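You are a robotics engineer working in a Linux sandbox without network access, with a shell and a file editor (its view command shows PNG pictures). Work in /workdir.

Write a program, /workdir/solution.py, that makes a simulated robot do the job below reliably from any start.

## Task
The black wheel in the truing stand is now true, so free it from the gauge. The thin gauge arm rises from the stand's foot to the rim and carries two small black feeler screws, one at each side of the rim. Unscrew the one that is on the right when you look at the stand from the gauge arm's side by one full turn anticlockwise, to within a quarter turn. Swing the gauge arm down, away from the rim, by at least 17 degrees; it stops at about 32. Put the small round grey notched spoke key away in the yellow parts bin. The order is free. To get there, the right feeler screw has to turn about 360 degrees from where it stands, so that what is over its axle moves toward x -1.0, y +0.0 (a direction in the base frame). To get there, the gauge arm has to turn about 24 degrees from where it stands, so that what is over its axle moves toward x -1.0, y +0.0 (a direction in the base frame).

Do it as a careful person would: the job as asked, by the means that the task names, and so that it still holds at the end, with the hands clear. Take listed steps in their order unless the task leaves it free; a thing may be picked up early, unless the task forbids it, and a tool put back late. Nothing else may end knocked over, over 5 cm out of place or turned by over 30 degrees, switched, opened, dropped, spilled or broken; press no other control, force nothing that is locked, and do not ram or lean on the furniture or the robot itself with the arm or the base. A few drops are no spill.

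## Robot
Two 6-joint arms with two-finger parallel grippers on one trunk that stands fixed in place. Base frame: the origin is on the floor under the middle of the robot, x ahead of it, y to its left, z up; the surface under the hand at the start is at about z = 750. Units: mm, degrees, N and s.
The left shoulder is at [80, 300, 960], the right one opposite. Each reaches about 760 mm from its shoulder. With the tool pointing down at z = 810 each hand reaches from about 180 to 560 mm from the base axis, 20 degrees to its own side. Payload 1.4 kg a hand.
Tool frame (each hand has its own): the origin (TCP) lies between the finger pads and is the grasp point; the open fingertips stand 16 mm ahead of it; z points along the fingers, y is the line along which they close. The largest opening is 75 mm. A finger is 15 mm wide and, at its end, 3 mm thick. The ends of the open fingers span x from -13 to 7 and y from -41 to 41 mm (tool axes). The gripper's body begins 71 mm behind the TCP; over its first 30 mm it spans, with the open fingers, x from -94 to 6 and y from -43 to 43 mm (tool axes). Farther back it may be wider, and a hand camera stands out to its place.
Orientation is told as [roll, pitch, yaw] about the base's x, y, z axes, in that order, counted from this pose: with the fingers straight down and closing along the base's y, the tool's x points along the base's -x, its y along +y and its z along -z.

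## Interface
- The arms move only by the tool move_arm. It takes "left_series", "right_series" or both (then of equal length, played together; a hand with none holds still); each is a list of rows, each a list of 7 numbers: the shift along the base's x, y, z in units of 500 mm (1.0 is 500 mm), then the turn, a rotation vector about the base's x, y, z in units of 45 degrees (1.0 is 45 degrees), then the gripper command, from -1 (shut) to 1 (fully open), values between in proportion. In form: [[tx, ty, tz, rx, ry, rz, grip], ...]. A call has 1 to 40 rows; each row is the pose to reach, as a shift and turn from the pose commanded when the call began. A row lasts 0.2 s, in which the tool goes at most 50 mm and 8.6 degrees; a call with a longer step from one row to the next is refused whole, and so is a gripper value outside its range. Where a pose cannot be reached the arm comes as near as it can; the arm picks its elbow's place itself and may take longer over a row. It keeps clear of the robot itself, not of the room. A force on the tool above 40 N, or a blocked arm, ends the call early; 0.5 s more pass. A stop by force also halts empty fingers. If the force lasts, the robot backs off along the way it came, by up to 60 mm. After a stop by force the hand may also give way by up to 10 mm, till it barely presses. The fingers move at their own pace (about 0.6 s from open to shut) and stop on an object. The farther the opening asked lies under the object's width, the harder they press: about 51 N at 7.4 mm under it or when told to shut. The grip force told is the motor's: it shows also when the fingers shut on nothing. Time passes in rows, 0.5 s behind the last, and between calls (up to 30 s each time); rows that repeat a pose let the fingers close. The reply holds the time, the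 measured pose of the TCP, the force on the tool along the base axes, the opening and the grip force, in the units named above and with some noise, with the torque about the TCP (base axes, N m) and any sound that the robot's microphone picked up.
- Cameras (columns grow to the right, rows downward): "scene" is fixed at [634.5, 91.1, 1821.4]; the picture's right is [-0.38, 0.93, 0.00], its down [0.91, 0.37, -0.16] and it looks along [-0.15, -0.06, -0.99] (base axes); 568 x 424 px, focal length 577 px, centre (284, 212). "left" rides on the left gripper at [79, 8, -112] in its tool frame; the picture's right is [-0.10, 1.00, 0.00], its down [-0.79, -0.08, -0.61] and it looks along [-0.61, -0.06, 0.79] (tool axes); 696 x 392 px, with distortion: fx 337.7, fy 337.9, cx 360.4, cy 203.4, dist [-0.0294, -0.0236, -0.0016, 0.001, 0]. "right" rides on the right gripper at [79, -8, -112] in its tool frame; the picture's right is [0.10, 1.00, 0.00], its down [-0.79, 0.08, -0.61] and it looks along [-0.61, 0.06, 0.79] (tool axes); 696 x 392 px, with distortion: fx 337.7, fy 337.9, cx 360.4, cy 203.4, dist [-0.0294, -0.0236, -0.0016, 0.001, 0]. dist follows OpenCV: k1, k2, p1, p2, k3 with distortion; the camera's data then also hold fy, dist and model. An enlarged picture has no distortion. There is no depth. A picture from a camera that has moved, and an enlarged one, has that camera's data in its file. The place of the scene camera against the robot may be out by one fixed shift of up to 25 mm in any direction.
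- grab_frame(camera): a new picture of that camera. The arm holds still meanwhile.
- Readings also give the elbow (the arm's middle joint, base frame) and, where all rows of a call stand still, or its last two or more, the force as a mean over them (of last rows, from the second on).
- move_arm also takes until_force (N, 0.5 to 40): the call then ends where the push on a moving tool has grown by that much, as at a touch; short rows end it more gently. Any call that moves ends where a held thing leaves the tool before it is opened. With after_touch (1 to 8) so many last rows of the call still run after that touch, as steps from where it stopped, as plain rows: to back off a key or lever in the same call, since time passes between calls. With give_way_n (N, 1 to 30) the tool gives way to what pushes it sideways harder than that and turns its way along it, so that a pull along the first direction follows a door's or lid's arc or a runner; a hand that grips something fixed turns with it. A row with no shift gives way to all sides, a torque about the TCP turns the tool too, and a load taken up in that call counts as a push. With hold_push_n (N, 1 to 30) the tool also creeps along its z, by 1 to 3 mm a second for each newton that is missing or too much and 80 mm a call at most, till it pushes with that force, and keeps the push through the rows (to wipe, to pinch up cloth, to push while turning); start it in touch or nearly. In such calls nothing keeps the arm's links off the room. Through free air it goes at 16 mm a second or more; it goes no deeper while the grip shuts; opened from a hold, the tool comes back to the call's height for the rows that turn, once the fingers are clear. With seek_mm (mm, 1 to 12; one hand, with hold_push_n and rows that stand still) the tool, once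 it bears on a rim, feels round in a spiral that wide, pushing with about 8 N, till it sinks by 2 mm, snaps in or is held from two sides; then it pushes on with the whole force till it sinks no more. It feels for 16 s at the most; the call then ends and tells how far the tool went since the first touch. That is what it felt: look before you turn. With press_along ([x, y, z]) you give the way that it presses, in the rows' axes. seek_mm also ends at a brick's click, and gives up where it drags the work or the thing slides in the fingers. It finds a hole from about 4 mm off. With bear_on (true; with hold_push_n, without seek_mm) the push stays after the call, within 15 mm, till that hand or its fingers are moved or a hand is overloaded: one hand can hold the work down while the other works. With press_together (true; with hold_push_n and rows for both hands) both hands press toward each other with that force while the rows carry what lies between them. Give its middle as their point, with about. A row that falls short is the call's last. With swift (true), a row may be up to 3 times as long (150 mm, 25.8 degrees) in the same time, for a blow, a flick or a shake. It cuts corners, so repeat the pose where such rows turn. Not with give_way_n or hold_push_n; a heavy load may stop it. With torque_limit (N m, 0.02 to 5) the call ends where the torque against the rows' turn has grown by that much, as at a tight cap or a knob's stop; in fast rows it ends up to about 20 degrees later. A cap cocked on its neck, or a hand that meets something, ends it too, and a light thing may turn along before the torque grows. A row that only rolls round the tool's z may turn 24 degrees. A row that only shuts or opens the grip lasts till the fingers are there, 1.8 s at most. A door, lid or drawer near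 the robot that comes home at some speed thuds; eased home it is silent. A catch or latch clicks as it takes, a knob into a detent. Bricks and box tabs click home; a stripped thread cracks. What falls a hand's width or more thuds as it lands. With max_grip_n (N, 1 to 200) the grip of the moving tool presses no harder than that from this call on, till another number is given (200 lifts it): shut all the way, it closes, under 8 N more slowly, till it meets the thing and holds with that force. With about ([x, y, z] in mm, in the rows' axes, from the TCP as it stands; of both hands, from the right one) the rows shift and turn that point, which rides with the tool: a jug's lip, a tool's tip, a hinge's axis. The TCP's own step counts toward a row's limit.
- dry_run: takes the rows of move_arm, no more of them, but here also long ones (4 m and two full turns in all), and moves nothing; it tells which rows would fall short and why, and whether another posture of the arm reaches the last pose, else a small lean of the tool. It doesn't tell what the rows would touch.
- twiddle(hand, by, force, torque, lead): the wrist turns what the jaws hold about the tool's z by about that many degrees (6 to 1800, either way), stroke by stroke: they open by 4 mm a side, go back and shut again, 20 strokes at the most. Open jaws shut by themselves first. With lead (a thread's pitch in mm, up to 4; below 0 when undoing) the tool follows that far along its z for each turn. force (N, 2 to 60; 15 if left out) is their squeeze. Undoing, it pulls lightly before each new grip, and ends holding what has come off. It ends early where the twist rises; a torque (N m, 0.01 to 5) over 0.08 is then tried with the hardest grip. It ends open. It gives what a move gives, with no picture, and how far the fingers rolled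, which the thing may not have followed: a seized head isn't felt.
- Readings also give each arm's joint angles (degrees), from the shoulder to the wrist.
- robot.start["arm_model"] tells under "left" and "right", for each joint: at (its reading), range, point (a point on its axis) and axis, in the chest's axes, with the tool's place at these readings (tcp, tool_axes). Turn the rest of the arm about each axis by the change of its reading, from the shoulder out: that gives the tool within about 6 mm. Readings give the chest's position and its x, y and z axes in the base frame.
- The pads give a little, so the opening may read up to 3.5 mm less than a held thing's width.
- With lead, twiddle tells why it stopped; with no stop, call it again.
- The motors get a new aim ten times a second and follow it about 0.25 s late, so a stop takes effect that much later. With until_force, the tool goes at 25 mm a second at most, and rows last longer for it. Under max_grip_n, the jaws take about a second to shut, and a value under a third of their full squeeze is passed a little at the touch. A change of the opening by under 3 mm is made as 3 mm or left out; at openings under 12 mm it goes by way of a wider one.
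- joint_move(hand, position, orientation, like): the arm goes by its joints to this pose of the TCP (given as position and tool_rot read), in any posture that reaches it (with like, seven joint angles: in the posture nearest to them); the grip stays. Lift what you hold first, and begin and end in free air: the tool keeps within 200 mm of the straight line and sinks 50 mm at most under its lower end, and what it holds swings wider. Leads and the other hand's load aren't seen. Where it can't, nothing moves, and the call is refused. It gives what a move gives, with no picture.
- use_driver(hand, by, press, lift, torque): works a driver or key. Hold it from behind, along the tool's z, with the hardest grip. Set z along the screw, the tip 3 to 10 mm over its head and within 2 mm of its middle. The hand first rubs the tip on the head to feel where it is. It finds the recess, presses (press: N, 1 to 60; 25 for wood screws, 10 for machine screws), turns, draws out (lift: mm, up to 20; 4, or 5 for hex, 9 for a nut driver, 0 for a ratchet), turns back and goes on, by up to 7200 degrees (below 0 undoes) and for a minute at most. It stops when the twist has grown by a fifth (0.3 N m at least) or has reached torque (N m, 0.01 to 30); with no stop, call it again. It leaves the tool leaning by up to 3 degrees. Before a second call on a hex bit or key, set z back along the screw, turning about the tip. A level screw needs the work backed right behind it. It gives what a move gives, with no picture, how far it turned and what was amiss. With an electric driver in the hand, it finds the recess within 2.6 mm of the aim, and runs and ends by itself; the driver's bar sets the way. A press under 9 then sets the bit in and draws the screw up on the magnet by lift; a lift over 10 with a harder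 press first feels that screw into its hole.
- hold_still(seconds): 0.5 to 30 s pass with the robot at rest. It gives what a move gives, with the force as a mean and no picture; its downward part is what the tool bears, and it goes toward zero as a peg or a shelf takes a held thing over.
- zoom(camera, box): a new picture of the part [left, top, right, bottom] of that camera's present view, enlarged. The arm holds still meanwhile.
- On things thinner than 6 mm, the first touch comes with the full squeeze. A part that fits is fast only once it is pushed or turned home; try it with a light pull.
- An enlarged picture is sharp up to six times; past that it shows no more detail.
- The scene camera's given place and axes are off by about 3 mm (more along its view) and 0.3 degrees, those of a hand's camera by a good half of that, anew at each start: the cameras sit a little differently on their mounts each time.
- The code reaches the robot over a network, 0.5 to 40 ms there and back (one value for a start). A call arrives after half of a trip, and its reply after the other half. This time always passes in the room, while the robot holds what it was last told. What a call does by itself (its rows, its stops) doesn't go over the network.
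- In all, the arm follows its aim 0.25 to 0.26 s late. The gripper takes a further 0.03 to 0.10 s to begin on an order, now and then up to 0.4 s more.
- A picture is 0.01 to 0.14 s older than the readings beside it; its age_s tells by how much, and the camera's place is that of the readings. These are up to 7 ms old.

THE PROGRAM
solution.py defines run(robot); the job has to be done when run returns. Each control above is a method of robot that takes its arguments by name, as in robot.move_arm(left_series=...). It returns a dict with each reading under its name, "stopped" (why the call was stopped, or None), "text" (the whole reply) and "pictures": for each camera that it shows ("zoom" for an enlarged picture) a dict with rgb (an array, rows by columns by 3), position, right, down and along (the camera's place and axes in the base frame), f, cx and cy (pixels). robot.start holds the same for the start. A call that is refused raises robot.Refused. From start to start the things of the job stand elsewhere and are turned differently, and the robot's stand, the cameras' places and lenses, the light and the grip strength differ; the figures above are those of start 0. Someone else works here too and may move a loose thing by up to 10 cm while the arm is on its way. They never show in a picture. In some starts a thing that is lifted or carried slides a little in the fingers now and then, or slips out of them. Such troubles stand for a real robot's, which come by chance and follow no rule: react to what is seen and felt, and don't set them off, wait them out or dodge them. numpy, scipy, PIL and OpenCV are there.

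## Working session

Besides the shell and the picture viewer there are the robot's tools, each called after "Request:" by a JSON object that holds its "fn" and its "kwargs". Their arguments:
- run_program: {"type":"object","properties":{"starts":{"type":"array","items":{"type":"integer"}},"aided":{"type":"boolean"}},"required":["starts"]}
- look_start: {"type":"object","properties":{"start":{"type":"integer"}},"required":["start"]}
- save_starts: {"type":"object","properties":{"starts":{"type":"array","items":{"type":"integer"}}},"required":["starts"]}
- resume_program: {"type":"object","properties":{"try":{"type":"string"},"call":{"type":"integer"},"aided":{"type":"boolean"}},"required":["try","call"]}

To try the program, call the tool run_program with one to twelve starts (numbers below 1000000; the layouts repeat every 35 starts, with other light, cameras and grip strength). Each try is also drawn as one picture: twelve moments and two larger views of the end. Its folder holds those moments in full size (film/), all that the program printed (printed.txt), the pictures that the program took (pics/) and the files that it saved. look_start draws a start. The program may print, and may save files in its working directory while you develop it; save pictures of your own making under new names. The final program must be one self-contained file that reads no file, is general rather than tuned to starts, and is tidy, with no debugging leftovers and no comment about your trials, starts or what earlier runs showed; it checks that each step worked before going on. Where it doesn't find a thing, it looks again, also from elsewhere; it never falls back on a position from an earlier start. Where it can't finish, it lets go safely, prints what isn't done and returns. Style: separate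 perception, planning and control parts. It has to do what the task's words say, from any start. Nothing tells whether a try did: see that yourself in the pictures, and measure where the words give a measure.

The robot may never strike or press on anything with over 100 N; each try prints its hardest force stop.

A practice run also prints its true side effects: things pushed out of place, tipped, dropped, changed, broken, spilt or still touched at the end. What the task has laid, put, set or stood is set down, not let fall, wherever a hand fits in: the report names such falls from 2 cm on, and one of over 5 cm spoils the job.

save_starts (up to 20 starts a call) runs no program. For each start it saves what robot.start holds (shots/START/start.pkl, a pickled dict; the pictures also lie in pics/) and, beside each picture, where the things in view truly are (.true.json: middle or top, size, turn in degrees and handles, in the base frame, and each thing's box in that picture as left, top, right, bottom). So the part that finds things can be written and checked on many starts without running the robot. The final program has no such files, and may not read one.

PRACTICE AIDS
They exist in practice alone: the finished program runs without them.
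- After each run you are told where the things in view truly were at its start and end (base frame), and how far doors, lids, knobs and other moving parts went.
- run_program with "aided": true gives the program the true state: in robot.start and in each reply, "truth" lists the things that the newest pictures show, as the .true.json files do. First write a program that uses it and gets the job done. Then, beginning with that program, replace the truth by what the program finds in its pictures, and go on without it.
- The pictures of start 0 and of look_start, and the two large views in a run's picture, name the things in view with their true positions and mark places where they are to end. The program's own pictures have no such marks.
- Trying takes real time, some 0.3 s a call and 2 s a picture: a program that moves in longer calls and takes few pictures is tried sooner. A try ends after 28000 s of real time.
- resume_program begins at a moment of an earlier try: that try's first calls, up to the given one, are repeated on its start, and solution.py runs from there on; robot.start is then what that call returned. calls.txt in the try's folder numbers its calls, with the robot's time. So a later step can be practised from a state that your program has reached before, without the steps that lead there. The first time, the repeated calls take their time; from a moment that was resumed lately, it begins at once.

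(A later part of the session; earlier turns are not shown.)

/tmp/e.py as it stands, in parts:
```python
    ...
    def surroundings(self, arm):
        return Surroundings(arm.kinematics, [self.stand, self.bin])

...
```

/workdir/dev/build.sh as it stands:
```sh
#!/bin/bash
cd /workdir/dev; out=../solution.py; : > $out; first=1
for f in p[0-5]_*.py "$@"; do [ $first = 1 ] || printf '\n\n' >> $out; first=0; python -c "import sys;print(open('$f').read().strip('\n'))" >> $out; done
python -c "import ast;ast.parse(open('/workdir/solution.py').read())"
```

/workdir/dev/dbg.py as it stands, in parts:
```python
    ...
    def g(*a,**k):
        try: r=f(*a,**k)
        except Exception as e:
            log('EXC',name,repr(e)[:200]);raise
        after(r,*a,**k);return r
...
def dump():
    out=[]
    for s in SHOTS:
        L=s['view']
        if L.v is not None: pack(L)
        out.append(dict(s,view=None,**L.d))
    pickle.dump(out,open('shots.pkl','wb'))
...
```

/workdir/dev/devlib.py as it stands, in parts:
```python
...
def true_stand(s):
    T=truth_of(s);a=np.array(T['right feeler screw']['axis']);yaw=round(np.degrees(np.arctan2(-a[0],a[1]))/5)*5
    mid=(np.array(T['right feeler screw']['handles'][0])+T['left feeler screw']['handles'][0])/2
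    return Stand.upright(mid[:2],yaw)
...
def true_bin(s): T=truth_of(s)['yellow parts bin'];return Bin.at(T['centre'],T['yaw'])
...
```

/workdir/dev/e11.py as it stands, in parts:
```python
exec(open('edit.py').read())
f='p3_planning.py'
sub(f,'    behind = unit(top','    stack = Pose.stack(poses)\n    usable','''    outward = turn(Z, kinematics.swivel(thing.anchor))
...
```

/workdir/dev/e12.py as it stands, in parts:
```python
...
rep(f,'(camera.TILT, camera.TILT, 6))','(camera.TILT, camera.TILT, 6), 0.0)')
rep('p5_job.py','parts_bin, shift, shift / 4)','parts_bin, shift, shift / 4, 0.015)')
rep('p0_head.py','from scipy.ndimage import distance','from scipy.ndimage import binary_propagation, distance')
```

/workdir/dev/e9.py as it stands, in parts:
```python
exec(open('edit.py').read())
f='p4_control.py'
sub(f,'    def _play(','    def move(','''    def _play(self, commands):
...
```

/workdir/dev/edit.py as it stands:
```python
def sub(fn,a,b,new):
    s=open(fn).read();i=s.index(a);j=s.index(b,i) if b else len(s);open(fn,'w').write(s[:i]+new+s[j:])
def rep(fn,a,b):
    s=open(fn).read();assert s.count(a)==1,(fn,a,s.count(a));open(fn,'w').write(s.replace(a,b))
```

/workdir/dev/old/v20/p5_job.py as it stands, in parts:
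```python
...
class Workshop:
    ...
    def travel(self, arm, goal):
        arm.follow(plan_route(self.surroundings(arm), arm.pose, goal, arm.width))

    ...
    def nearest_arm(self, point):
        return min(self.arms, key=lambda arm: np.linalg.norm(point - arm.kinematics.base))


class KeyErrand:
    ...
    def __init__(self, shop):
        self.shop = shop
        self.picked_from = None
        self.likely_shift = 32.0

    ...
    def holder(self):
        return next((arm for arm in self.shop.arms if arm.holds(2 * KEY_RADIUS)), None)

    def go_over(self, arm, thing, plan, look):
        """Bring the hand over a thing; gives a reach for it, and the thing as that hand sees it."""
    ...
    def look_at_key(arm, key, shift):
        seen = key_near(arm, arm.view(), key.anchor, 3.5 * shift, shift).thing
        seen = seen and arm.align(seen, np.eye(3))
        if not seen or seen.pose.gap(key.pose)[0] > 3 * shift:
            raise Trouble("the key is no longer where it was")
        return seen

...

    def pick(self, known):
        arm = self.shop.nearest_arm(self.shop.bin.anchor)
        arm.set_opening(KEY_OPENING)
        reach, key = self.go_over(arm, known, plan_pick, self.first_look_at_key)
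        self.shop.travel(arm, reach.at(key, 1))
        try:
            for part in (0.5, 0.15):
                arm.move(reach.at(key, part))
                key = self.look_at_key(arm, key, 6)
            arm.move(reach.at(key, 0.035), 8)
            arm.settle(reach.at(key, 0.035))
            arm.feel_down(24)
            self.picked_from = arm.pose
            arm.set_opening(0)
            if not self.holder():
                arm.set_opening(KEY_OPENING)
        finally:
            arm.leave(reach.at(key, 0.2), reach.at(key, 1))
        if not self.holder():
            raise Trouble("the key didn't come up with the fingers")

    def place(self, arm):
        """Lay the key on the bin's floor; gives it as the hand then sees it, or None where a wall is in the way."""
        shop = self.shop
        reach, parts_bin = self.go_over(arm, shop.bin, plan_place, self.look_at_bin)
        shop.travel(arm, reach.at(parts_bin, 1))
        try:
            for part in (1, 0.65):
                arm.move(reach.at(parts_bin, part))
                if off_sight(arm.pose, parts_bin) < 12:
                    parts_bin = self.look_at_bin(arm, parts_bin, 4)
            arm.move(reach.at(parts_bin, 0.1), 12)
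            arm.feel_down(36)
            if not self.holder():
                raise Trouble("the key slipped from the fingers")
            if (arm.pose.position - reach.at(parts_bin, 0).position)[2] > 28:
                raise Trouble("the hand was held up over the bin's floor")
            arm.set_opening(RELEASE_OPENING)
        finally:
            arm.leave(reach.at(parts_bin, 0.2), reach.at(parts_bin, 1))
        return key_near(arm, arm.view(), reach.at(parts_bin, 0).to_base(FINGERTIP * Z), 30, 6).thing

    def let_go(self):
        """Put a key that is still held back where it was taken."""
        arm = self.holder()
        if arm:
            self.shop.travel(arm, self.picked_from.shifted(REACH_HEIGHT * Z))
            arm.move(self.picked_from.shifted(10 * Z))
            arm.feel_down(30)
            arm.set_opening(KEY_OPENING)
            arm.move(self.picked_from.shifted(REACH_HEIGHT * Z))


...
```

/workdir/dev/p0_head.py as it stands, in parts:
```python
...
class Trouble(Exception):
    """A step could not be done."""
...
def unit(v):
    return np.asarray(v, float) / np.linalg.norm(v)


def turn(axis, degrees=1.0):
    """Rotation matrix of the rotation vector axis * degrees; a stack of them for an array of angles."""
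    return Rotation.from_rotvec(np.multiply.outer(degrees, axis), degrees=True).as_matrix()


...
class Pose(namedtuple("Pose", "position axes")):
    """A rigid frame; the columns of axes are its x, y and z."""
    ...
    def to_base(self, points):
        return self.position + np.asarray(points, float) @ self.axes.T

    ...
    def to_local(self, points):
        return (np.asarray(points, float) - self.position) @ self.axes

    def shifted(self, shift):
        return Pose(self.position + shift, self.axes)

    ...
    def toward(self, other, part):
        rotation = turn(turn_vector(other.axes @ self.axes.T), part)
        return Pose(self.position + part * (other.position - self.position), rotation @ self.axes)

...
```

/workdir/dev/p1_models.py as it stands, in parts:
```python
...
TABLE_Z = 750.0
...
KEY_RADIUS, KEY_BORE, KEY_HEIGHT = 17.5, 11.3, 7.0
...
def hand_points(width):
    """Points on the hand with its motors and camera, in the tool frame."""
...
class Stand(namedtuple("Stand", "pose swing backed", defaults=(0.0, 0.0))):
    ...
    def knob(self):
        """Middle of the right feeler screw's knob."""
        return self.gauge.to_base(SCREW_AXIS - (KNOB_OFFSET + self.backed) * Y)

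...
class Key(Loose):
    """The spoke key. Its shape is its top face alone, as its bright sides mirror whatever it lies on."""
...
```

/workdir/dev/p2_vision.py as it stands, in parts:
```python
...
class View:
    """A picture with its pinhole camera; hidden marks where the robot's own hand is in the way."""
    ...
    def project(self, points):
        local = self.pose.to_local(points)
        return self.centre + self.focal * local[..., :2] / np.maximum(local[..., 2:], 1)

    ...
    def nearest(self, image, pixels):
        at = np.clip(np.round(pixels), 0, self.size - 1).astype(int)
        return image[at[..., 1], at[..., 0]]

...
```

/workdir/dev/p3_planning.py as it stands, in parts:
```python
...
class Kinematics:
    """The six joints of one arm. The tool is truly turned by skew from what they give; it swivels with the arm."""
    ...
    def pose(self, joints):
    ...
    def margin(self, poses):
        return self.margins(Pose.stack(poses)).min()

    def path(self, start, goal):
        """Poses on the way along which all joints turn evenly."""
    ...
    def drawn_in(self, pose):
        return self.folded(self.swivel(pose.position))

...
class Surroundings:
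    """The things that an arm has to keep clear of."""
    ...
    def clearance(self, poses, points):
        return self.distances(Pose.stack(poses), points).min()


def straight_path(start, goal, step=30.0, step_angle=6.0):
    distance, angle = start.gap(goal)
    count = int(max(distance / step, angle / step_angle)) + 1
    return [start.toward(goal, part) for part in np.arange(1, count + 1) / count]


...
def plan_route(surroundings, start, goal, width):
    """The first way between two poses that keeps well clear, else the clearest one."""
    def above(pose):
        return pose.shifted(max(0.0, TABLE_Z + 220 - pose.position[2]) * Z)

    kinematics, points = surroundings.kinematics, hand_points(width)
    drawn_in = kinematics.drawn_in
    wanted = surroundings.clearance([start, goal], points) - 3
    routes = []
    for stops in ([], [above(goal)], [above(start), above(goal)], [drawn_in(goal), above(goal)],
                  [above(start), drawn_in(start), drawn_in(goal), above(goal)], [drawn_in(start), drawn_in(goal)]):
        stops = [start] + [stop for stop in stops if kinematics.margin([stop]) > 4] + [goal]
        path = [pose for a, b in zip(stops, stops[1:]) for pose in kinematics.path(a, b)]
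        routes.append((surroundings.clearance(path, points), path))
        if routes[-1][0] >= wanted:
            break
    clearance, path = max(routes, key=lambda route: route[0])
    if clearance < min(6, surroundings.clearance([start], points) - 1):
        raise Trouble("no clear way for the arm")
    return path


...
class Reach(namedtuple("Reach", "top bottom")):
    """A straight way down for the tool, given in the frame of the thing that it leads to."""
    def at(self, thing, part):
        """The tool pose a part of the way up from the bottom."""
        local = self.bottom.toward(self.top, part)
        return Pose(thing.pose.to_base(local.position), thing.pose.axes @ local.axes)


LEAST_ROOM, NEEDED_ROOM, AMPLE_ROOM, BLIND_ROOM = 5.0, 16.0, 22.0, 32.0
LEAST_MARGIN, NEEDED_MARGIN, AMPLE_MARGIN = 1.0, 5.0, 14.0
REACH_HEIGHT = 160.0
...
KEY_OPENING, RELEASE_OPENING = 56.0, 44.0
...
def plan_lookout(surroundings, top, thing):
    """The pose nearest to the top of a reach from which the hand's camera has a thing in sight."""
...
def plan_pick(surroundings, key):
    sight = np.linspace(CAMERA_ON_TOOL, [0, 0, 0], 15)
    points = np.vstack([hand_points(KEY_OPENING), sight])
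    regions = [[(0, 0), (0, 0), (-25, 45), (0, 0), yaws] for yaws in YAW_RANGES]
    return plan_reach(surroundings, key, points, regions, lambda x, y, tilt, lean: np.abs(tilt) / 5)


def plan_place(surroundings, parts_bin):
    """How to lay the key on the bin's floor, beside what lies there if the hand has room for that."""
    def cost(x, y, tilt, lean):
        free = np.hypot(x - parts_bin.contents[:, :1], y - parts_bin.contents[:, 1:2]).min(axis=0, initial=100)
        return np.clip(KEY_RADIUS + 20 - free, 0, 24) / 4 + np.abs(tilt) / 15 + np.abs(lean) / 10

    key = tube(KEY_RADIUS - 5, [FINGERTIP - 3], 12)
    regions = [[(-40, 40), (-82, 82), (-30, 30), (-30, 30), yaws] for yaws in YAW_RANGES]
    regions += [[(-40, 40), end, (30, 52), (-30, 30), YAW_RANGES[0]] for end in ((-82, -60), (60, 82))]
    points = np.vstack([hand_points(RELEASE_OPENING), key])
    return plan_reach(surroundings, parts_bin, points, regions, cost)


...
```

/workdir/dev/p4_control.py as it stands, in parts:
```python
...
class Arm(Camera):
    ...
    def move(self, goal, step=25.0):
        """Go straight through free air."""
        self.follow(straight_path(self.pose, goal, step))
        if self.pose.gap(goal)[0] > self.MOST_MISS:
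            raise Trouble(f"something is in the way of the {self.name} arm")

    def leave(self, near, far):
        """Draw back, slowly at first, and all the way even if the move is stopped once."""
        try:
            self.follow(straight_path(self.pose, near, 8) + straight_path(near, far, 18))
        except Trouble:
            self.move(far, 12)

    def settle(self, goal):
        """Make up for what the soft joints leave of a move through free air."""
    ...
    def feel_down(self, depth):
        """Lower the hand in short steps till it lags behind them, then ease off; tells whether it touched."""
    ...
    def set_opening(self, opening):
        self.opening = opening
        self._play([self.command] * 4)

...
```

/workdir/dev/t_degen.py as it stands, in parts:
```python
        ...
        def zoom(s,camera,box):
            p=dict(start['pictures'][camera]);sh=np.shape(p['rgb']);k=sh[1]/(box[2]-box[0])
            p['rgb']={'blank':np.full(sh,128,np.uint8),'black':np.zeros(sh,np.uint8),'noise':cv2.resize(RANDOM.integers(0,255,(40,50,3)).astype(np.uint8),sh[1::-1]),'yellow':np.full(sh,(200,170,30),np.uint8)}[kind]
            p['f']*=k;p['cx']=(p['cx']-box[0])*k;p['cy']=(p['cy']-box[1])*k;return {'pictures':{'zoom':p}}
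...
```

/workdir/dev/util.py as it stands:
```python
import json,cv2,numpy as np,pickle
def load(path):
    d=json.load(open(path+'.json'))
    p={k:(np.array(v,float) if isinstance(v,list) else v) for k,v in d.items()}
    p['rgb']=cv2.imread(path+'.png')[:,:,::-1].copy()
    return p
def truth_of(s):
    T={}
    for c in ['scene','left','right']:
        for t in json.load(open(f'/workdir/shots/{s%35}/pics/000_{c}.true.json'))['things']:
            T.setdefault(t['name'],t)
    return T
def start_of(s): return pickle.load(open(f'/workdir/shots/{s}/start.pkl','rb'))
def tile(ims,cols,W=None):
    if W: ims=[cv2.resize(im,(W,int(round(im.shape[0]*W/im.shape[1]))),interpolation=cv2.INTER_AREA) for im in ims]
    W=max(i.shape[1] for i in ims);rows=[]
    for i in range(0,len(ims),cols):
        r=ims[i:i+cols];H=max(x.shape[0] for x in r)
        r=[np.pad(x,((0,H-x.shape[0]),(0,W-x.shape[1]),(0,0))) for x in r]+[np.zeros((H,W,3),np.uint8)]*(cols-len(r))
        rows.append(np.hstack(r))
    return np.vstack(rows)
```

```bash
cd /workdir/runs; grep -vE "key 0\.[0-5]" 026_start217/log.txt | sed -n 6,60p | cut -c1-150; grep -v zoom 025_start217/calls.txt | sed -n 12,45p | paste -sd'|' | fold -w 200; awk '$2>55 && $2<76' 025_start217/calls.txt | grep zoom | awk '{print $1,$2}' | paste -sd'|' | cut -c1-600
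```

```text
   3 #5 stand 0.00 knob [ 677.    53.5 1013.1] d [-5.  -5.  -6.8] rot [ 0.1  0.1 -3.7] swing 0.0 backed 0.00
   5 #6 stand 0.00 knob [ 819.2    5.5 1019.2] d [-1.3  7.  -0.7] rot [-0.   0.1  5.1] swing -0.0 backed 0.00
   6 #7 stand 0.00 knob [ 756.2   46.2 1021.4] d [2.2 3.7 1.5] rot [ 0.1 -0.  10.4] swing 0.0 backed 0.00
   7 #8 stand 0.00 knob [ 837.  -189.1 1038.6] d [ 22.5 -18.   18.7] rot [ 0.  -0.   6.2] swing 0.0 backed 0.00
   9 #9 stand 0.00 knob [ 646.3   -4.2 1025.3] d [ -6.9 -23.7   5.4] rot [0.  0.  3.2] swing 0.0 backed -0.00
  10 #11 bin 0.985 [547.6 315.3 768.1] yaw -83.7 d [-5.9  2.9 18.1] rot [  0.4  -0.  179.7]
  10 #22 key 0.93 [412.  138.2 756.9] d [-0.5  0.7  6.9] rot [-0. -0. -0.]
  10 opening 56.0 -> 56.0 0.0
  11 reach [411.9 138.3 766. ] [-24.2   0.4  -0. ] top [385.4 127.9 926. ] [-24.2   3.    0. ] room 40 margin 20
  11    l t25 22 at [385.8 125.8 925.3] miss [ 0.4 -2.1 -0.7] 0.5 w 56.0 F [-1.8  2.6  0.2]
  11 #24 key 0.94 [417.6 133.9 752.4] d [-1.9  0.2  2.4] rot [-2.2 -0.4  0. ]
  11    skew [ 1.8  1.4 -0. ] anchor [416.4 140.7 752.6] in tool [-16.7  21.9 173.8]
  11 correct [4.4 2.5 0. ]
  11    l t26 1 at [390.2 130.9 926.4] miss [ 0.5  0.6 -2.3] 0.4 w 56.0 F [ 3.9 -1.6 -0.4]
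  11    l t27 4 at [403.8 136.3 848.8] miss [0.8 0.8 0.1] 0.2 w 56.0 F [ 0.2 -0.3  1.6]
  11 #26 key 0.95 [417.1 141.1 752.3] d [-0.8  0.4 -0.3] rot [-0.1  0.1  0. ]
  11    skew [1.9 1.4 0. ] anchor [417.2 141.3 752.4] in tool [-7.3  9.5 96.7]
  11    l t29 3 at [411.  140.2 791.1] miss [-2.2  0.4 -1.3] 0.2 w 56.0 F [-0.7 -0.8  1.2]
  11 #28 key 0.96 [417.4 140.8 751.3] d [ 0.2 -0.5 -1.1] rot [ 0.  -0.3 -0. ]
  11    skew [ 1.8  1.7 -0. ] anchor [417.2 140.8 751.3] in tool [-5.2  3.2 39.8]
  11    l t30 3 at [416.6 140.4 774.1] miss [ 0.4 -0.1  1.2] 0.1 w 56.0 F [-3.2  1.3  0.4]
  11    settled [-0.1  0.   0.3]
  11    l t34 1 at [416.1 140.6 770.9] miss [0.  0.1 0.7] 0.1 w 56.0 F [-2.6  1.   0.9]
  11    l t35 1 at [416.2 140.4 768.2] miss [ 0.1 -0.1  1. ] 0.1 w 56.0 F [-1.1  0.3  1.5]
  11    l t36 1 at [416.  140.4 765.9] miss [-0.1 -0.1  1.7] 0.0 w 56.0 F [0.3 0.5 3. ]
  11    l t36 1 at [416.1 140.5 765.7] miss [0.  0.  4.5] 0.1 w 56.0 F [ 1.3 -1.   4.3]
  11    l t37 1 at [416.1 140.3 765.5] miss [ 0.  -0.2  7.3] 0.0 w 56.0 F [ 0.7 -0.2  5.1]
  11    relaxed [415.8 140.  766.3]
  11 touch True [415.8 140.  766.3]
  11 opening 0 -> 33.7 51.1
  11    l t43 13 at [390.4 131.6 925.4] miss [-0.2  1.2 -1.9] 0.2 w 33.7 F [-0.5 -0.7 -2.3]
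  20 reach [486.  311.  770.3] [6.2 1.  0.7] top [479.4 303.6 930.3] [6.2 4.7 0.7] room 22 margin 15
  20    l t54 6 at [479.  303.  927.9] miss [-0.4 -0.6 -2.4] 0.2 w 33.7 F [-5.8 -0.3 -1.6]
  21 #29 bin 0.992 [556.7 323.  749.5] yaw -81.8 d [ 4.8  5.2 -0.5] rot [-0.5  0.4  1.9]
  21    skew [2.3 1.3 0. ] anchor [558.1 324.7 750.3] in tool [-64.9   9.1 184.3]
  21    l t55 1 at [485.2 306.8 928. ] miss [-0.8 -1.3 -2.6] 0.1 w 33.7 F [-6.5 -1.5 -2.1]
  21    l t56 1 at [485.9 306.6 927.7] miss [-0.1 -1.5 -2.9] 0.3 w 33.7 F [-6.4 -1.2 -2.7]
  21 #30 bin 0.995 [558.2 326.  751.3] yaw -81.7 d [0.2 1.3 1. ] rot [ 0.2 -0.2  0.1]
  21    skew [2.1 1.5 0. ] anchor [557.5 325.3 750.9] in tool [-59.9   6.7 182. ]
  21    l t58 3 at [487.1 310.2 873.5] miss [-0.6 -1.2 -1.7] 0.4 w 33.7 F [2.4 0.2 1. ]
  22 #31 bin 0.995 [558.1 324.6 749.6] yaw -81.7 d [ 0.6 -0.7 -1.3] rot [-0.1 -0.2  0. ]
  22    skew [2.2 1.7 0. ] anchor [557.7 324.7 749.4] in tool [-65.6   2.7 127.7]
  22    l t61 8 at [492.5 314.5 785.9] miss [ 1.1 -0.5  0.2] 0.4 w 33.7 F [-0.3 -0.5  2.5]
  22    l t62 1 at [492.1 313.9 780.2] miss [-0.4 -0.6 -2.7] 0.3 w 33.7 F [ 1.2 -0.4  1.5]
  22    l t63 1 at [493.6 314.6 779.1] miss [ 1.1  0.1 -0.8] 0.2 w 33.7 F [ 4.3 -0.9 -0.7]
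  22    l t64 1 at [493.6 314.  776.9] miss [ 1.1 -0.5  0. ] 0.1 w 33.5 F [ 2.1 -0.2  0.6]
  22    l t65 1 at [494.1 314.5 775.8] miss [1.6 0.  1.9] 0.2 w 33.5 F [0.2 0.3 1.2]
  22    l t66 1 at [492.2 314.4 770.3] miss [-0.3 -0.1 -0.6] 0.2 w 33.5 F [3.1 0.1 0.7]
  22    l t66 1 at [492.2 314.5 769.7] miss [-0.3  0.   1.8] 0.3 w 33.5 F [-0.8  0.   3.9]
  22    l t68 1 at [492.3 314.6 769.6] miss [-0.2  0.1  4.7] 0.2 w 33.5 F [-0.1  0.6  4. ]
  22    relaxed [492.2 314.2 770.2]
  22 touch True [492.2 314.2 770.2]
  22 opening 44.0 -> 43.6 0.1
  22    l t73 12 at [485.6 309.5 929.4] miss [-0.1  1.4 -0.3] 0.3 w 43.6 F [-0.6  0.2 -1.8]
  22 #33 key 0.98 [492.5 315.  756.4] d [ 0.2 -1.   2.7] rot [ 1.5 -0.  -0. ]
41 38.5 s joint_move|70 41.6 s move_arm|71 48.0 s move_arm|74 49.0 s move_arm|75 50.5 s move_arm|78 51.9 s move_arm|81 53.3 s move_arm|82 54.2 s move_arm|83 55.1 s move_arm|84 56.0 s move_arm|85 56.9 
s move_arm|86 57.8 s move_arm|87 58.8 s move_arm|88 59.7 s move_arm|89 60.6 s move_arm|90 61.5 s move_arm|91 63.0 s move_arm|92 66.5 s move_arm|93 67.4 s move_arm|94 73.2 s move_arm|95 73.9 s joint_mo
ve|225 85.5 s move_arm|280 90.3 s move_arm|337 95.2 s move_arm|368 100.5 s move_arm|415 104.9 s move_arm|438 108.1 s move_arm|453 112.7 s move_arm|485 116.5 s move_arm|528 121.0 s move_arm|550 124.4 s
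 move_arm|551 125.1 s joint_move|552 129.8 s move_arm|609 134.7 s move_arm
96 73.9|97 73.9|98 74.6|99 74.6|100 74.7|101 74.7|102 74.7|103 74.8|104 74.8|105 74.9|106 75.0|107 75.0|108 75.1|109 75.1|110 75.2|111 75.2|112 75.2|113 75.3|114 75.3|115 75.4|116 75.4|117 75.5|118 75.5|119 75.6|120 75.6|121 75.7|122 75.7|123 75.8|124 75.8|125 75.9
```

```bash
cd /workdir; cat > solution.py <<'E'
def run(robot):
    print(robot.start['text'][:900])
    robot.grab_frame(camera='scene')
    robot.grab_frame(camera='left')
E
python - <<'E'
import cv2,sys,json,glob
sys.path.insert(0,'/workdir/dev')
from util import *
fs=glob.glob('/workdir/runs/025_start217/pics/*zoom.png');fs.sort(key=lambda f:int(f.split('/')[-1].split('_')[0]))
hs=[f for f in fs[:90] if json.load(open(f[:-3]+'json'))['position'][2]<1400]
for f in hs: print(f.split('/')[-1],json.load(open(f[:-3]+'json'))['position'])
cv2.imwrite('/workdir/dev/t.png',tile([cv2.imread(f) for f in hs[2:14:2]],3,480))
E
```

```text
001_zoom.png [318.9, 307.5, 997.3]
002_zoom.png [318.3, -307.9, 995.9]
034_zoom.png [310.8, 169.5, 1033.4]
035_zoom.png [310.8, 169.5, 1033.4]
038_zoom.png [329.5, 181.2, 957.0]
039_zoom.png [329.5, 181.2, 957.0]
041_zoom.png [340.8, 184.4, 902.0]
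042_zoom.png [340.8, 184.4, 902.0]
079_zoom.png [284.1, 116.9, 1031.0]
080_zoom.png [284.1, 116.9, 1031.0]
083_zoom.png [311.5, 122.8, 958.6]
084_zoom.png [311.5, 122.8, 958.6]
086_zoom.png [325.3, 127.8, 899.7]
087_zoom.png [325.3, 127.8, 899.7]
```

Request:
{"fn": "resume_program", "kwargs": {"try": "025_start217", "call": 92}}

```text
start 217: the program ran to its end; ended at 67 s after 2 calls; force stops 0; side effects: none; picture: runs/027_start217/film.png
truly, at the start (base frame, mm): gauge arm middle [687.0, 53.0, 916.0], turned to 0.5 degrees (shut 0.0, open 32.0); round spoke key middle [419.0, 144.0, 753.0], turned -142.0 degrees; yellow parts bin middle [556.0, 321.0, 812.0], turned -83.0 degrees; axle washer middle [557.0, 309.0, 755.0], turned -83.0 degrees; axle washer middle [589.0, 337.0, 755.0], turned -83.0 degrees; axle washer middle [609.0, 297.0, 755.0], turned -83.0 degrees; axle washer middle [617.0, 363.0, 755.0], turned -83.0 degrees; left feeler screw middle [613.0, 87.0, 1025.0], turned to 0.0 degrees (shut 2160.0, open -1440.0); narrow clear bag middle [694.0, 176.0, 772.0]; spoke nipple middle [652.0, 44.0, 981.0], turned to -15.0 degrees (shut 720.0, open -900.0); thick cardboard core middle [749.0, -210.0, 787.0], turned -90.0 degrees
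truly, at the end (base frame, mm): right feeler screw middle [614.0, -7.0, 1020.0], turned to -0.0 degrees (shut 2160.0, open -1440.0); gauge arm middle [687.0, 53.0, 916.0], turned to 0.5 degrees (shut 0.0, open 32.0); round spoke key middle [177.0, 52.0, 52.0], turned -154.0 degrees; yellow parts bin middle [556.0, 321.0, 812.0], turned -83.0 degrees; left feeler screw middle [613.0, 87.0, 1025.0], turned to 0.0 degrees (shut 2160.0, open -1440.0); spoke nipple middle [630.0, 39.0, 1019.0], turned to -40.0 degrees (shut 720.0, open -900.0); spoke nipple middle [652.0, 44.0, 981.0], turned to -15.0 degrees (shut 720.0, open -900.0); axle washer middle [557.0, 309.0, 755.0], turned -83.0 degrees; axle washer middle [609.0, 297.0, 755.0], turned -83.0 degrees; narrow clear bag middle [694.0, 176.0, 772.0]; axle washer middle [589.0, 337.0, 755.0], turned -83.0 degrees; axle washer middle [617.0, 363.0, 755.0], turned -83.0 degrees
truly, parts that move: gauge arm turns from 0 (shut) to 32 (open) degrees: 0.5 at the start, 0.5 to 0.5 on the way, 0.5 at the end; left feeler screw turns from 2160 (shut) to -1440 (open) degrees: 0 at the start, 0 to 0 on the way, 0 at the end; spoke nipple turns from 720 (shut) to -900 (open) degrees: -15 at the start, -15 to -15 on the way, -15 at the end; right feeler screw turns from 2160 (shut) to -1440 (open) degrees: -0 at the start, -0 to -0 on the way, -0 at the end; spoke nipple turns from 720 (shut) to -900 (open) degrees: -40 at the start, -40 to -40 on the way, -40 at the end; spoke nipple turns from 720 (shut) to -900 (open) degrees: -15 at the start, -15 to -15 on the way, -15 at the end
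t: 66.5
left_position: [347.7, 52.5, 925.6]
left_tool_rot: [-2.1, -4.1, -40.4]
left_wrist_force: [-0.4, 1.3, 0.2]
left_ft_torque: [-0.01, -0.02, 0.01]
left_width: 0.0
left_grasp_force: 38.9
left_joint angles: [39.8, 30.7, 0.0, 77.3, 67.9, 87.8, -0.6]
left_elbow: [179.1, 200.8, 1187.0]
right_position: [59.2, -572.3, 1039.3]
right_tool_rot: [-0.3, -12.3, -89.9]
right_wrist_force: [-0.9, 0.4, 0.2]
right_ft_torque: [-0.05, 0.02, -0.01]
right_width: 75.0
right_grasp_force: 0.0
right_joint angles: [-90.0, -0.2, 0.0, 90.3, 77.6, 90.3, -0.1]
right_elbow: [60.1, -318.8, 1223.9]
left joints allow a turn about the tool's z of: [120.0, -120.0]
chest position: [-0.1, 0.0, 960.1]
chest axes: [[1.0, 0.0, 0.0], [0.0, 1.0, 0.0], [0.0, 0.0, 1.0]]
heard: thud, thud
stopped in row 13 (left hand): the held thing left the tool; the commanded pose is now the measured one
```

View /workdir/dev/t.png

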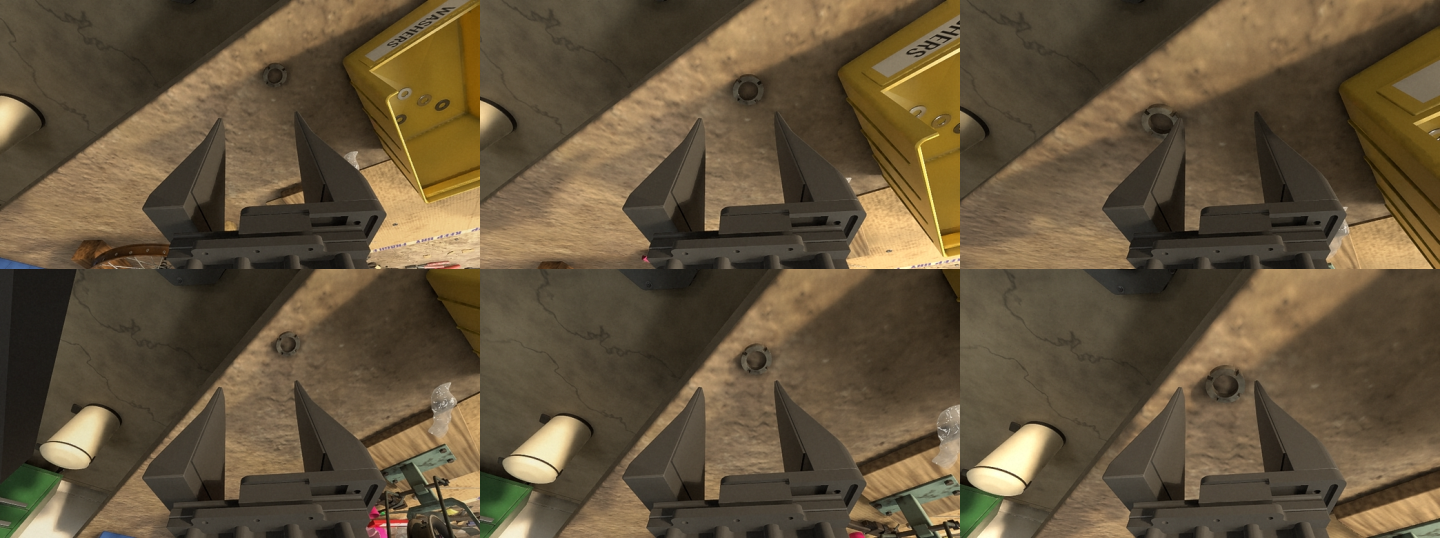

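```bash
cd /workdir/dev; cat > t_edge.py <<'E'
exec(open('/workdir/dev/devlib.py').read())
for s in (7,0,21,15):
    v=View(pickle.load(open(f'/workdir/shots/{s}/start.pkl','rb'))['pictures']['scene'])
    xs=np.arange(200,600,2.);g=np.zeros(len(xs))
    for y in np.arange(-120,120,10.):
        p=v.project(np.column_stack([xs,np.full(len(xs),y),np.full(len(xs),750)]));g+=v.nearest(-v.dark,p)
    print(s,'edge',xs[np.argmax(g[4:]-g[:-4])+2],'knob',true_stand(s).knob[0].round())
E
python t_edge.py
cat > t_carry.py <<'E'
exec(open('/workdir/dev/devlib.py').read())
kin=Kinematics(1);out={}
for s in range(35):
    st,b=true_stand(s),true_bin(s);T=truth_of(s);key=Key.at(T['round spoke key']['centre']);S=Surroundings(kin,[st,b])
    W=[t['centre'] for c in ['scene','left'] for t in json.load(open(f'/workdir/shots/{s}/pics/000_{c}.true.json'))['things'] if t['name']=='axle washer']
    W=b.pose.to_local(W);C=np.vstack([W+turn(Z,a)@[11,0,0] for a in range(0,360,45)])
    p=plan_pick(S,key);q=plan_place(S,b._replace(contents=C))
    out[s]=[[tuple(e) for e in r] for r in (p,q)]
pickle.dump(out,open('plans.pkl','wb'))
E
timeout 560 python t_carry.py
```

```text
7 edge 358.0 knob 614.0
0 edge 398.0 knob 664.0
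21 edge 288.0 knob 564.0
15 edge 462.0 knob 714.0
```

```bash
cd /workdir/dev; python - <<'E'
exec(open('edit.py').read())
rep('p3_planning.py','''def plan_place(surroundings, parts_bin):''','''def plan_lift(surroundings, start, top, inward):
    """Where to lift the key to: from the top of its reach, as far toward the inward side as there is room."""
    kinematics, points = surroundings.kinematics, hand_points(2 * KEY_RADIUS)
    aim = start.position + REACH_HEIGHT * Z + 40 * unit((inward - start.position) * [1, 1, 0])
    room = min(surroundings.clearance(straight_path(start, top), points) - 2, AMPLE_ROOM)
    for part, axes in product((1, 0.75, 0.5, 0.25), (top.axes, top.axes @ turn(Y, -10))):
        goal = Pose(top.position + part * (aim - top.position), axes)
        roomy = surroundings.clearance(straight_path(start, goal, 15), points) > room
        if roomy and kinematics.margin([goal]) > NEEDED_MARGIN:
            return goal
    return top


def plan_place(surroundings, parts_bin):''')
E
cat > t_carry2.py <<'E'
exec(open('/workdir/dev/devlib.py').read())
kin=Kinematics(1);P=pickle.load(open('plans.pkl','rb'))
for s in range(35):
    if s==2: continue
    st,b=true_stand(s),true_bin(s);T=truth_of(s);key=Key.at(T['round spoke key']['centre']);S=Surroundings(kin,[st,b])
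    p,q=[Reach(*[Pose(*e) for e in r]) for r in P[s]];edge=st.knob[0]-260
    top=plan_lift(S,p.at(key,0),p.at(key,1),(st.pose.position+b.anchor)/2)
    L=plan_lookout(S,q.at(b,1),b);r0=plan_route(S,p.at(key,1),L,34);r1=plan_route(S,top,L,34);r2=plan_route(S,L,q.at(b,1),34)
    m=lambda ps:int(min(x.to_base([0,0,13])[0] for x in ps)-edge)
    print(s,'key',m([p.at(key,0)]),'oldtop',m([p.at(key,1)]),'new',m([top]),'route old',m(r0),len(r0),'new',m(r1),len(r1),'look',m([L]),m(r2),'clear',int(S.clearance(straight_path(p.at(key,0),top,10),hand_points(35))),int(S.clearance(r1,hand_points(35))))
E
python t_carry2.py
```

```text
0 key 116 oldtop 64 new 135 route old 79 5 new 117 7 look 117 117 clear 33 39
1 key 188 oldtop 157 new 157 route old 137 23 new 137 23 look 140 140 clear 39 39
3 key 165 oldtop 127 new 127 route old -71 39 new -71 39 look 211 211 clear 29 40
4 key 151 oldtop 121 new 156 route old -72 34 new -72 34 look 242 242 clear 31 40
5 key 70 oldtop 51 new 110 route old 70 9 new 122 6 look 134 134 clear 37 38
6 key 171 oldtop 116 new 139 route old -71 36 new -71 36 look 197 197 clear 28 40
7 key 65 oldtop 61 new 106 route old 76 8 new 115 7 look 122 122 clear 39 39
8 key 78 oldtop 47 new 102 route old 61 8 new 109 6 look 109 109 clear 40 38
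9 key 120 oldtop 67 new 139 route old 86 9 new 145 9 look 147 168 clear 28 39
10 key 78 oldtop 61 new 120 route old 75 15 new 131 14 look 203 203 clear 33 39
11 key 167 oldtop 97 new 181 route old 105 7 new 112 8 look 112 112 clear 30 39
12 key 89 oldtop 49 new 111 route old 60 9 new 107 9 look 107 107 clear 23 39
13 key 154 oldtop 116 new 155 route old 116 22 new -72 29 look 165 180 clear 31 39
14 key 86 oldtop 63 new 95 route old 69 20 new 99 20 look 109 109 clear 40 40
15 key 54 oldtop 7 new 50 route old -120 30 new -120 30 look 195 195 clear 27 39
16 key 177 oldtop 122 new 168 route old 124 23 new 150 23 look 151 151 clear 39 39
17 key 90 oldtop 41 new 109 route old 56 6 new 114 6 look 114 133 clear 40 37
18 key 81 oldtop 32 new 122 route old 52 10 new 131 8 look 155 155 clear 36 37
19 key 196 oldtop 125 new 154 route old 134 8 new 142 10 look 142 142 clear 24 39
20 key 201 oldtop 163 new 163 route old 139 22 new 139 22 look 142 142 clear 25 39
21 key 183 oldtop 154 new 154 route old 152 17 new 152 17 look 152 152 clear 21 39
22 key 68 oldtop 35 new 109 route old 47 15 new 114 15 look 146 172 clear 24 38
23 key 134 oldtop 53 new 114 route old 53 17 new 115 15 look 169 169 clear 39 39
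24 key 150 oldtop 68 new 160 route old 82 7 new 132 9 look 132 132 clear 39 39
25 key 81 oldtop 30 new 100 route old 50 8 new 110 5 look 120 120 clear 39 37
26 key 61 oldtop 60 new 80 route old 87 7 new 107 6 look 219 219 clear 24 38
27 key 120 oldtop 62 new 138 route old 79 5 new 126 5 look 126 143 clear 30 37
28 key 92 oldtop 37 new 110 route old 37 23 new -70 28 look 216 216 clear 38 40
29 key 93 oldtop 54 new 133 route old 54 29 new 117 29 look 161 161 clear 25 38
30 key 65 oldtop 58 new 81 route old 83 7 new 103 9 look 204 204 clear 23 39
31 key 65 oldtop 61 new 105 route old 61 22 new 76 22 look 78 78 clear 32 39
32 key 205 oldtop 132 new 161 route old 141 8 new 155 10 look 155 155 clear 23 39
33 key 194 oldtop 125 new 125 route old 128 25 new 128 25 look 152 152 clear 21 39
34 key 102 oldtop 47 new 120 route old 63 8 new 118 6 look 118 118 clear 39 36
```

```bash
cd /workdir/dev; cat > t_carry3.py <<'E'
exec(open('/workdir/dev/devlib.py').read())
kin=Kinematics(1);P=pickle.load(open('plans.pkl','rb'))
for s in (3,4,6,13,15,28):
    st,b=true_stand(s),true_bin(s);T=truth_of(s);key=Key.at(T['round spoke key']['centre']);S=Surroundings(kin,[st,b])
    p,q=[Reach(*[Pose(*e) for e in r]) for r in P[s]];edge=st.knob[0]-260
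    start=plan_lift(S,p.at(key,0),p.at(key,1),(st.pose.position+b.anchor)/2)
    goal=plan_lookout(S,q.at(b,1),b);pts=hand_points(34)
    above=lambda pose:pose.shifted(max(0.0, TABLE_Z + 220 - pose.position[2]) * Z)
    half=lambda pose,k:pose.toward(kin.drawn_in(pose),k)
    m=lambda ps:int(min(x.to_base([0,0,13])[0] for x in ps)-edge)
    o=[]
    for stops in ([], [above(goal)], [above(start), above(goal)],[half(start,.3),half(goal,.3)],[half(start.toward(goal,.5),.3)],[half(start.toward(goal,.5),.5)]):
        mg=[int(kin.margin([x])) for x in stops]
        stops=[start]+[x for x in stops if kin.margin([x])>4]+[goal];path=[x for a,c in zip(stops,stops[1:]) for x in kin.path(a,c)]
        o.append((int(S.clearance(path,pts)),m(path),mg))
    print(s,start.position.astype(int),goal.position.astype(int),o)
E
python t_carry3.py
```

```text
3 [528 105 926] [610 275 934] [(11, 116, []), (31, 117, [5]), (31, 117, [0, 5]), (39, 60, [10, 14]), (11, 116, [1]), (39, 39, [31])]
4 [557 143 926] [640 237 936] [(15, 149, []), (15, 149, [0]), (15, 149, [-3, 0]), (40, 82, [8, 16]), (40, 90, [4]), (40, 61, [39])]
6 [540  94 926] [597 257 934] [(11, 122, []), (11, 122, [1]), (11, 122, [0, 1]), (39, 65, [9, 14]), (39, 68, [4]), (39, 43, [32])]
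13 [556 195 926] [564 350 930] [(28, 154, []), (28, 154, [0]), (28, 154, [3, 0]), (39, 85, [9, 18]), (39, 90, [13]), (40, 43, [15])]
15 [504 120 926] [643 299 936] [(26, 76, []), (26, 76, [0]), (26, 76, [-12, 0]), (40, -6, [18, 14]), (40, 49, [16]), (40, 0, [19])]
28 [510 138 926] [616 292 934] [(31, 112, []), (31, 112, [2]), (31, 112, [2, 2]), (40, 51, [20, 14]), (39, 91, [16]), (40, 44, [19])]
```

```bash
cd /workdir/dev; python - <<'E'
exec(open('edit.py').read())
rep('p3_planning.py','''    kinematics, points = surroundings.kinematics, hand_points(width)
    drawn_in = kinematics.drawn_in
''','''    def nearer(pose):
        return pose.toward(drawn_in(pose), 0.3)

    kinematics, points = surroundings.kinematics, hand_points(width)
    drawn_in = kinematics.drawn_in
''')
rep('p3_planning.py','''    for stops in ([], [above(goal)], [above(start), above(goal)], [drawn_in(goal), above(goal)],
''','''    for stops in ([], [above(goal)], [above(start), above(goal)], [nearer(start.toward(goal, 0.5))],
                  [nearer(start), nearer(goal)], [drawn_in(goal), above(goal)],
''')
sub('p5_job.py',"    def pick(self, known):","    def place(self, arm):",'''    def pick(self, known):
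        """Take the key, and lift it toward the middle of the table, so that it stays on it if it should slip."""
        shop = self.shop
        arm = shop.nearest_arm(shop.bin.anchor)
        arm.set_opening(KEY_OPENING)
        reach, key = self.go_over(arm, known, plan_pick, self.first_look_at_key)
        shop.travel(arm, reach.at(key, 1))
        try:
            for part in (0.5, 0.15):
                arm.move(reach.at(key, part))
                key = self.look_at_key(arm, key, 6)
            arm.move(reach.at(key, 0.035), 8)
            arm.settle(reach.at(key, 0.035))
            arm.feel_down(24)
            self.picked_from = arm.pose
            arm.set_opening(0)
            if not self.holder():
                arm.set_opening(KEY_OPENING)
        finally:
            top = reach.at(key, 1)
            if self.holder():
                inward = (shop.stand.pose.position + shop.bin.anchor) / 2
                top = plan_lift(shop.surroundings(arm), arm.pose, top, inward)
            arm.leave(reach.at(key, 0).toward(top, 0.2), top)
        if not self.holder():
            raise Trouble("the key didn't come up with the fingers")

''')
rep('p5_job.py',"            self.picked_from = arm.pose\n","            self.taken = reach.at(key, 1), arm.pose\n")
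rep('p5_job.py',"        self.picked_from = None\n","        self.taken = None\n")
rep('p5_job.py','''            self.shop.travel(arm, self.picked_from.shifted(REACH_HEIGHT * Z))
            arm.move(self.picked_from.shifted(10 * Z))
            arm.feel_down(30)
            arm.set_opening(KEY_OPENING)
            arm.move(self.picked_from.shifted(REACH_HEIGHT * Z))
''','''            top, bottom = self.taken
            self.shop.travel(arm, top)
            arm.move(bottom.shifted(10 * Z))
            arm.feel_down(30)
            arm.set_opening(KEY_OPENING)
            arm.move(top)
''')
E
python t_carry2.py | awk '{printf "%s:%s/%s/%s  ",$1,$7,$13,$21} END{print ""}'
cat > t_moved2.py <<'E'
exec(open('/workdir/dev/devlib.py').read())
kin=Kinematics(1);rng=np.random.default_rng(2);P=pickle.load(open('plans.pkl','rb'))
for s in (7,5,15,22,26,30,31,8,14,17):
    st,b=true_stand(s),true_bin(s);T=truth_of(s);k0=np.array(T['round spoke key']['centre']);S=Surroundings(kin,[st,b]);edge=st.knob[0]-260
    k=np.array([edge+25,k0[1]+rng.uniform(-70,30),750]);key=Key.at(k);p=plan_pick(S,key);q=Reach(*[Pose(*e) for e in P[s][1]])
    t0=time.time();top=plan_lift(S,p.at(key,0),p.at(key,1),(st.pose.position+b.anchor)/2);t1=time.time()
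    L=plan_lookout(S,q.at(b,1),b);r1=plan_route(S,top,L,34)
    m=lambda ps:int(min(x.to_base([0,0,13])[0] for x in ps)-edge)
    print(s,'key',m([p.at(key,0)]),'oldtop',m([p.at(key,1)]),'new',m([top]),'route',m(r1),'%.2fs'%(t1-t0))
E
python t_moved2.py
```

```text
0:135/117/  1:157/137/  3:127/60/  4:156/90/  5:110/122/  6:139/68/  7:106/115/  8:102/109/  9:139/145/  10:120/131/  11:181/112/  12:111/107/  13:155/90/  14:95/99/  15:50/49/  16:168/150/  17:109/114/  18:122/131/  19:154/142/  20:163/139/  21:154/152/  22:109/114/  23:114/115/  24:160/132/  25:100/110/  26:80/107/  27:138/126/  28:110/91/  29:133/117/  30:81/103/  31:105/76/  32:161/155/  33:125/128/  34:120/118/  
7 key 24 oldtop 23 new 63 route 79 0.00s
5 key 24 oldtop 11 new 63 route 79 0.00s
15 key 24 oldtop -25 new 44 route 46 0.01s
22 key 24 oldtop 5 new 65 route 82 0.00s
26 key 25 oldtop 8 new 64 route 72 0.00s
30 key 25 oldtop 13 new 63 route 80 0.00s
31 key 24 oldtop 0 new 66 route 73 0.01s
8 key 24 oldtop -31 new 65 route 79 0.01s
14 key 24 oldtop 0 new 64 route 78 0.01s
17 key 24 oldtop -2 new 66 route 26 0.01s
```

```bash
cd /workdir/dev; python - <<'E'
exec(open('edit.py').read())
rep('p4_control.py','''    def leave(self, near, far):
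        """Draw back, slowly at first, and all the way even if the move is stopped once."""
        try:
''','''    def leave(self, far):
        """Draw back, slowly at first, and all the way even if the move is stopped once."""
        near = self.pose.toward(far, 0.2)
        try:
''')
rep('p5_job.py',"arm.leave(reach.at(key, 0).toward(top, 0.2), top)","arm.leave(top)")
rep('p5_job.py',"arm.leave(reach.at(parts_bin, 0.2), reach.at(parts_bin, 1))","arm.leave(reach.at(parts_bin, 1))")
E
sed -n '/^class KeyErrand/,/^class GaugeErrand/p' p5_job.py | sed -n '8,50p'
```

```text
        self.taken = None
        self.likely_shift = 32.0

    def attempt(self):
        shop = self.shop
        shop.find_stand()
        shop.bin = shop.search("parts bin", find_bin)
        if not self.holder():
            key = self.find()
            if shop.bin.encloses(key.anchor):
                return
            self.pick(Key.at(key.anchor))
        if not shop.bin.encloses((self.place(self.holder()) or self.find()).anchor):
            raise Trouble("the key didn't stay in the bin")

    def find(self):
        self.shop.park()
        return self.shop.search("spoke key", partial(find_key, first=self.shop.bin.anchor))

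    def holder(self):
        return next((arm for arm in self.shop.arms if arm.holds(2 * KEY_RADIUS)), None)

    def go_over(self, arm, thing, plan, look):
        """Bring the hand over a thing; gives a reach for it, and the thing as that hand sees it."""
        shop = self.shop
        for _ in range(3):
            reach = plan(shop.surroundings(arm), thing)
            if not reach:
                break
            shop.travel(arm, plan_lookout(shop.surroundings(arm), reach.at(thing, 1), thing))
            expected, thing = thing, look(arm, thing)
            distance, angle = thing.pose.gap(expected.pose)
            margin = arm.kinematics.margin([reach.at(thing, 0), reach.at(thing, 1)])
            if distance < 30 and angle < 20 and margin > LEAST_MARGIN:
                return reach, thing
        raise Trouble("the hand can't reach there")

    @staticmethod
    def look_at_key(arm, key, shift):
        seen = key_near(arm, arm.view(), key.anchor, 3.5 * shift, shift).thing
        seen = seen and arm.align(seen, np.eye(3))
        if not seen or seen.pose.gap(key.pose)[0] > 3 * shift:
            raise Trouble("the key is no longer where it was")
```

```bash
cd /workdir/dev; rm -rf ../runs/025_start217/pics; ./build.sh; mkdir -p old/v28; cp p*.py old/v28/; cd ..; awk 'length>120{print FILENAME": "FNR": "length}' solution.py; md5sum solution.py
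```

```text
4fdabc30e833014e65ab8e8cbf643f81  solution.py
```

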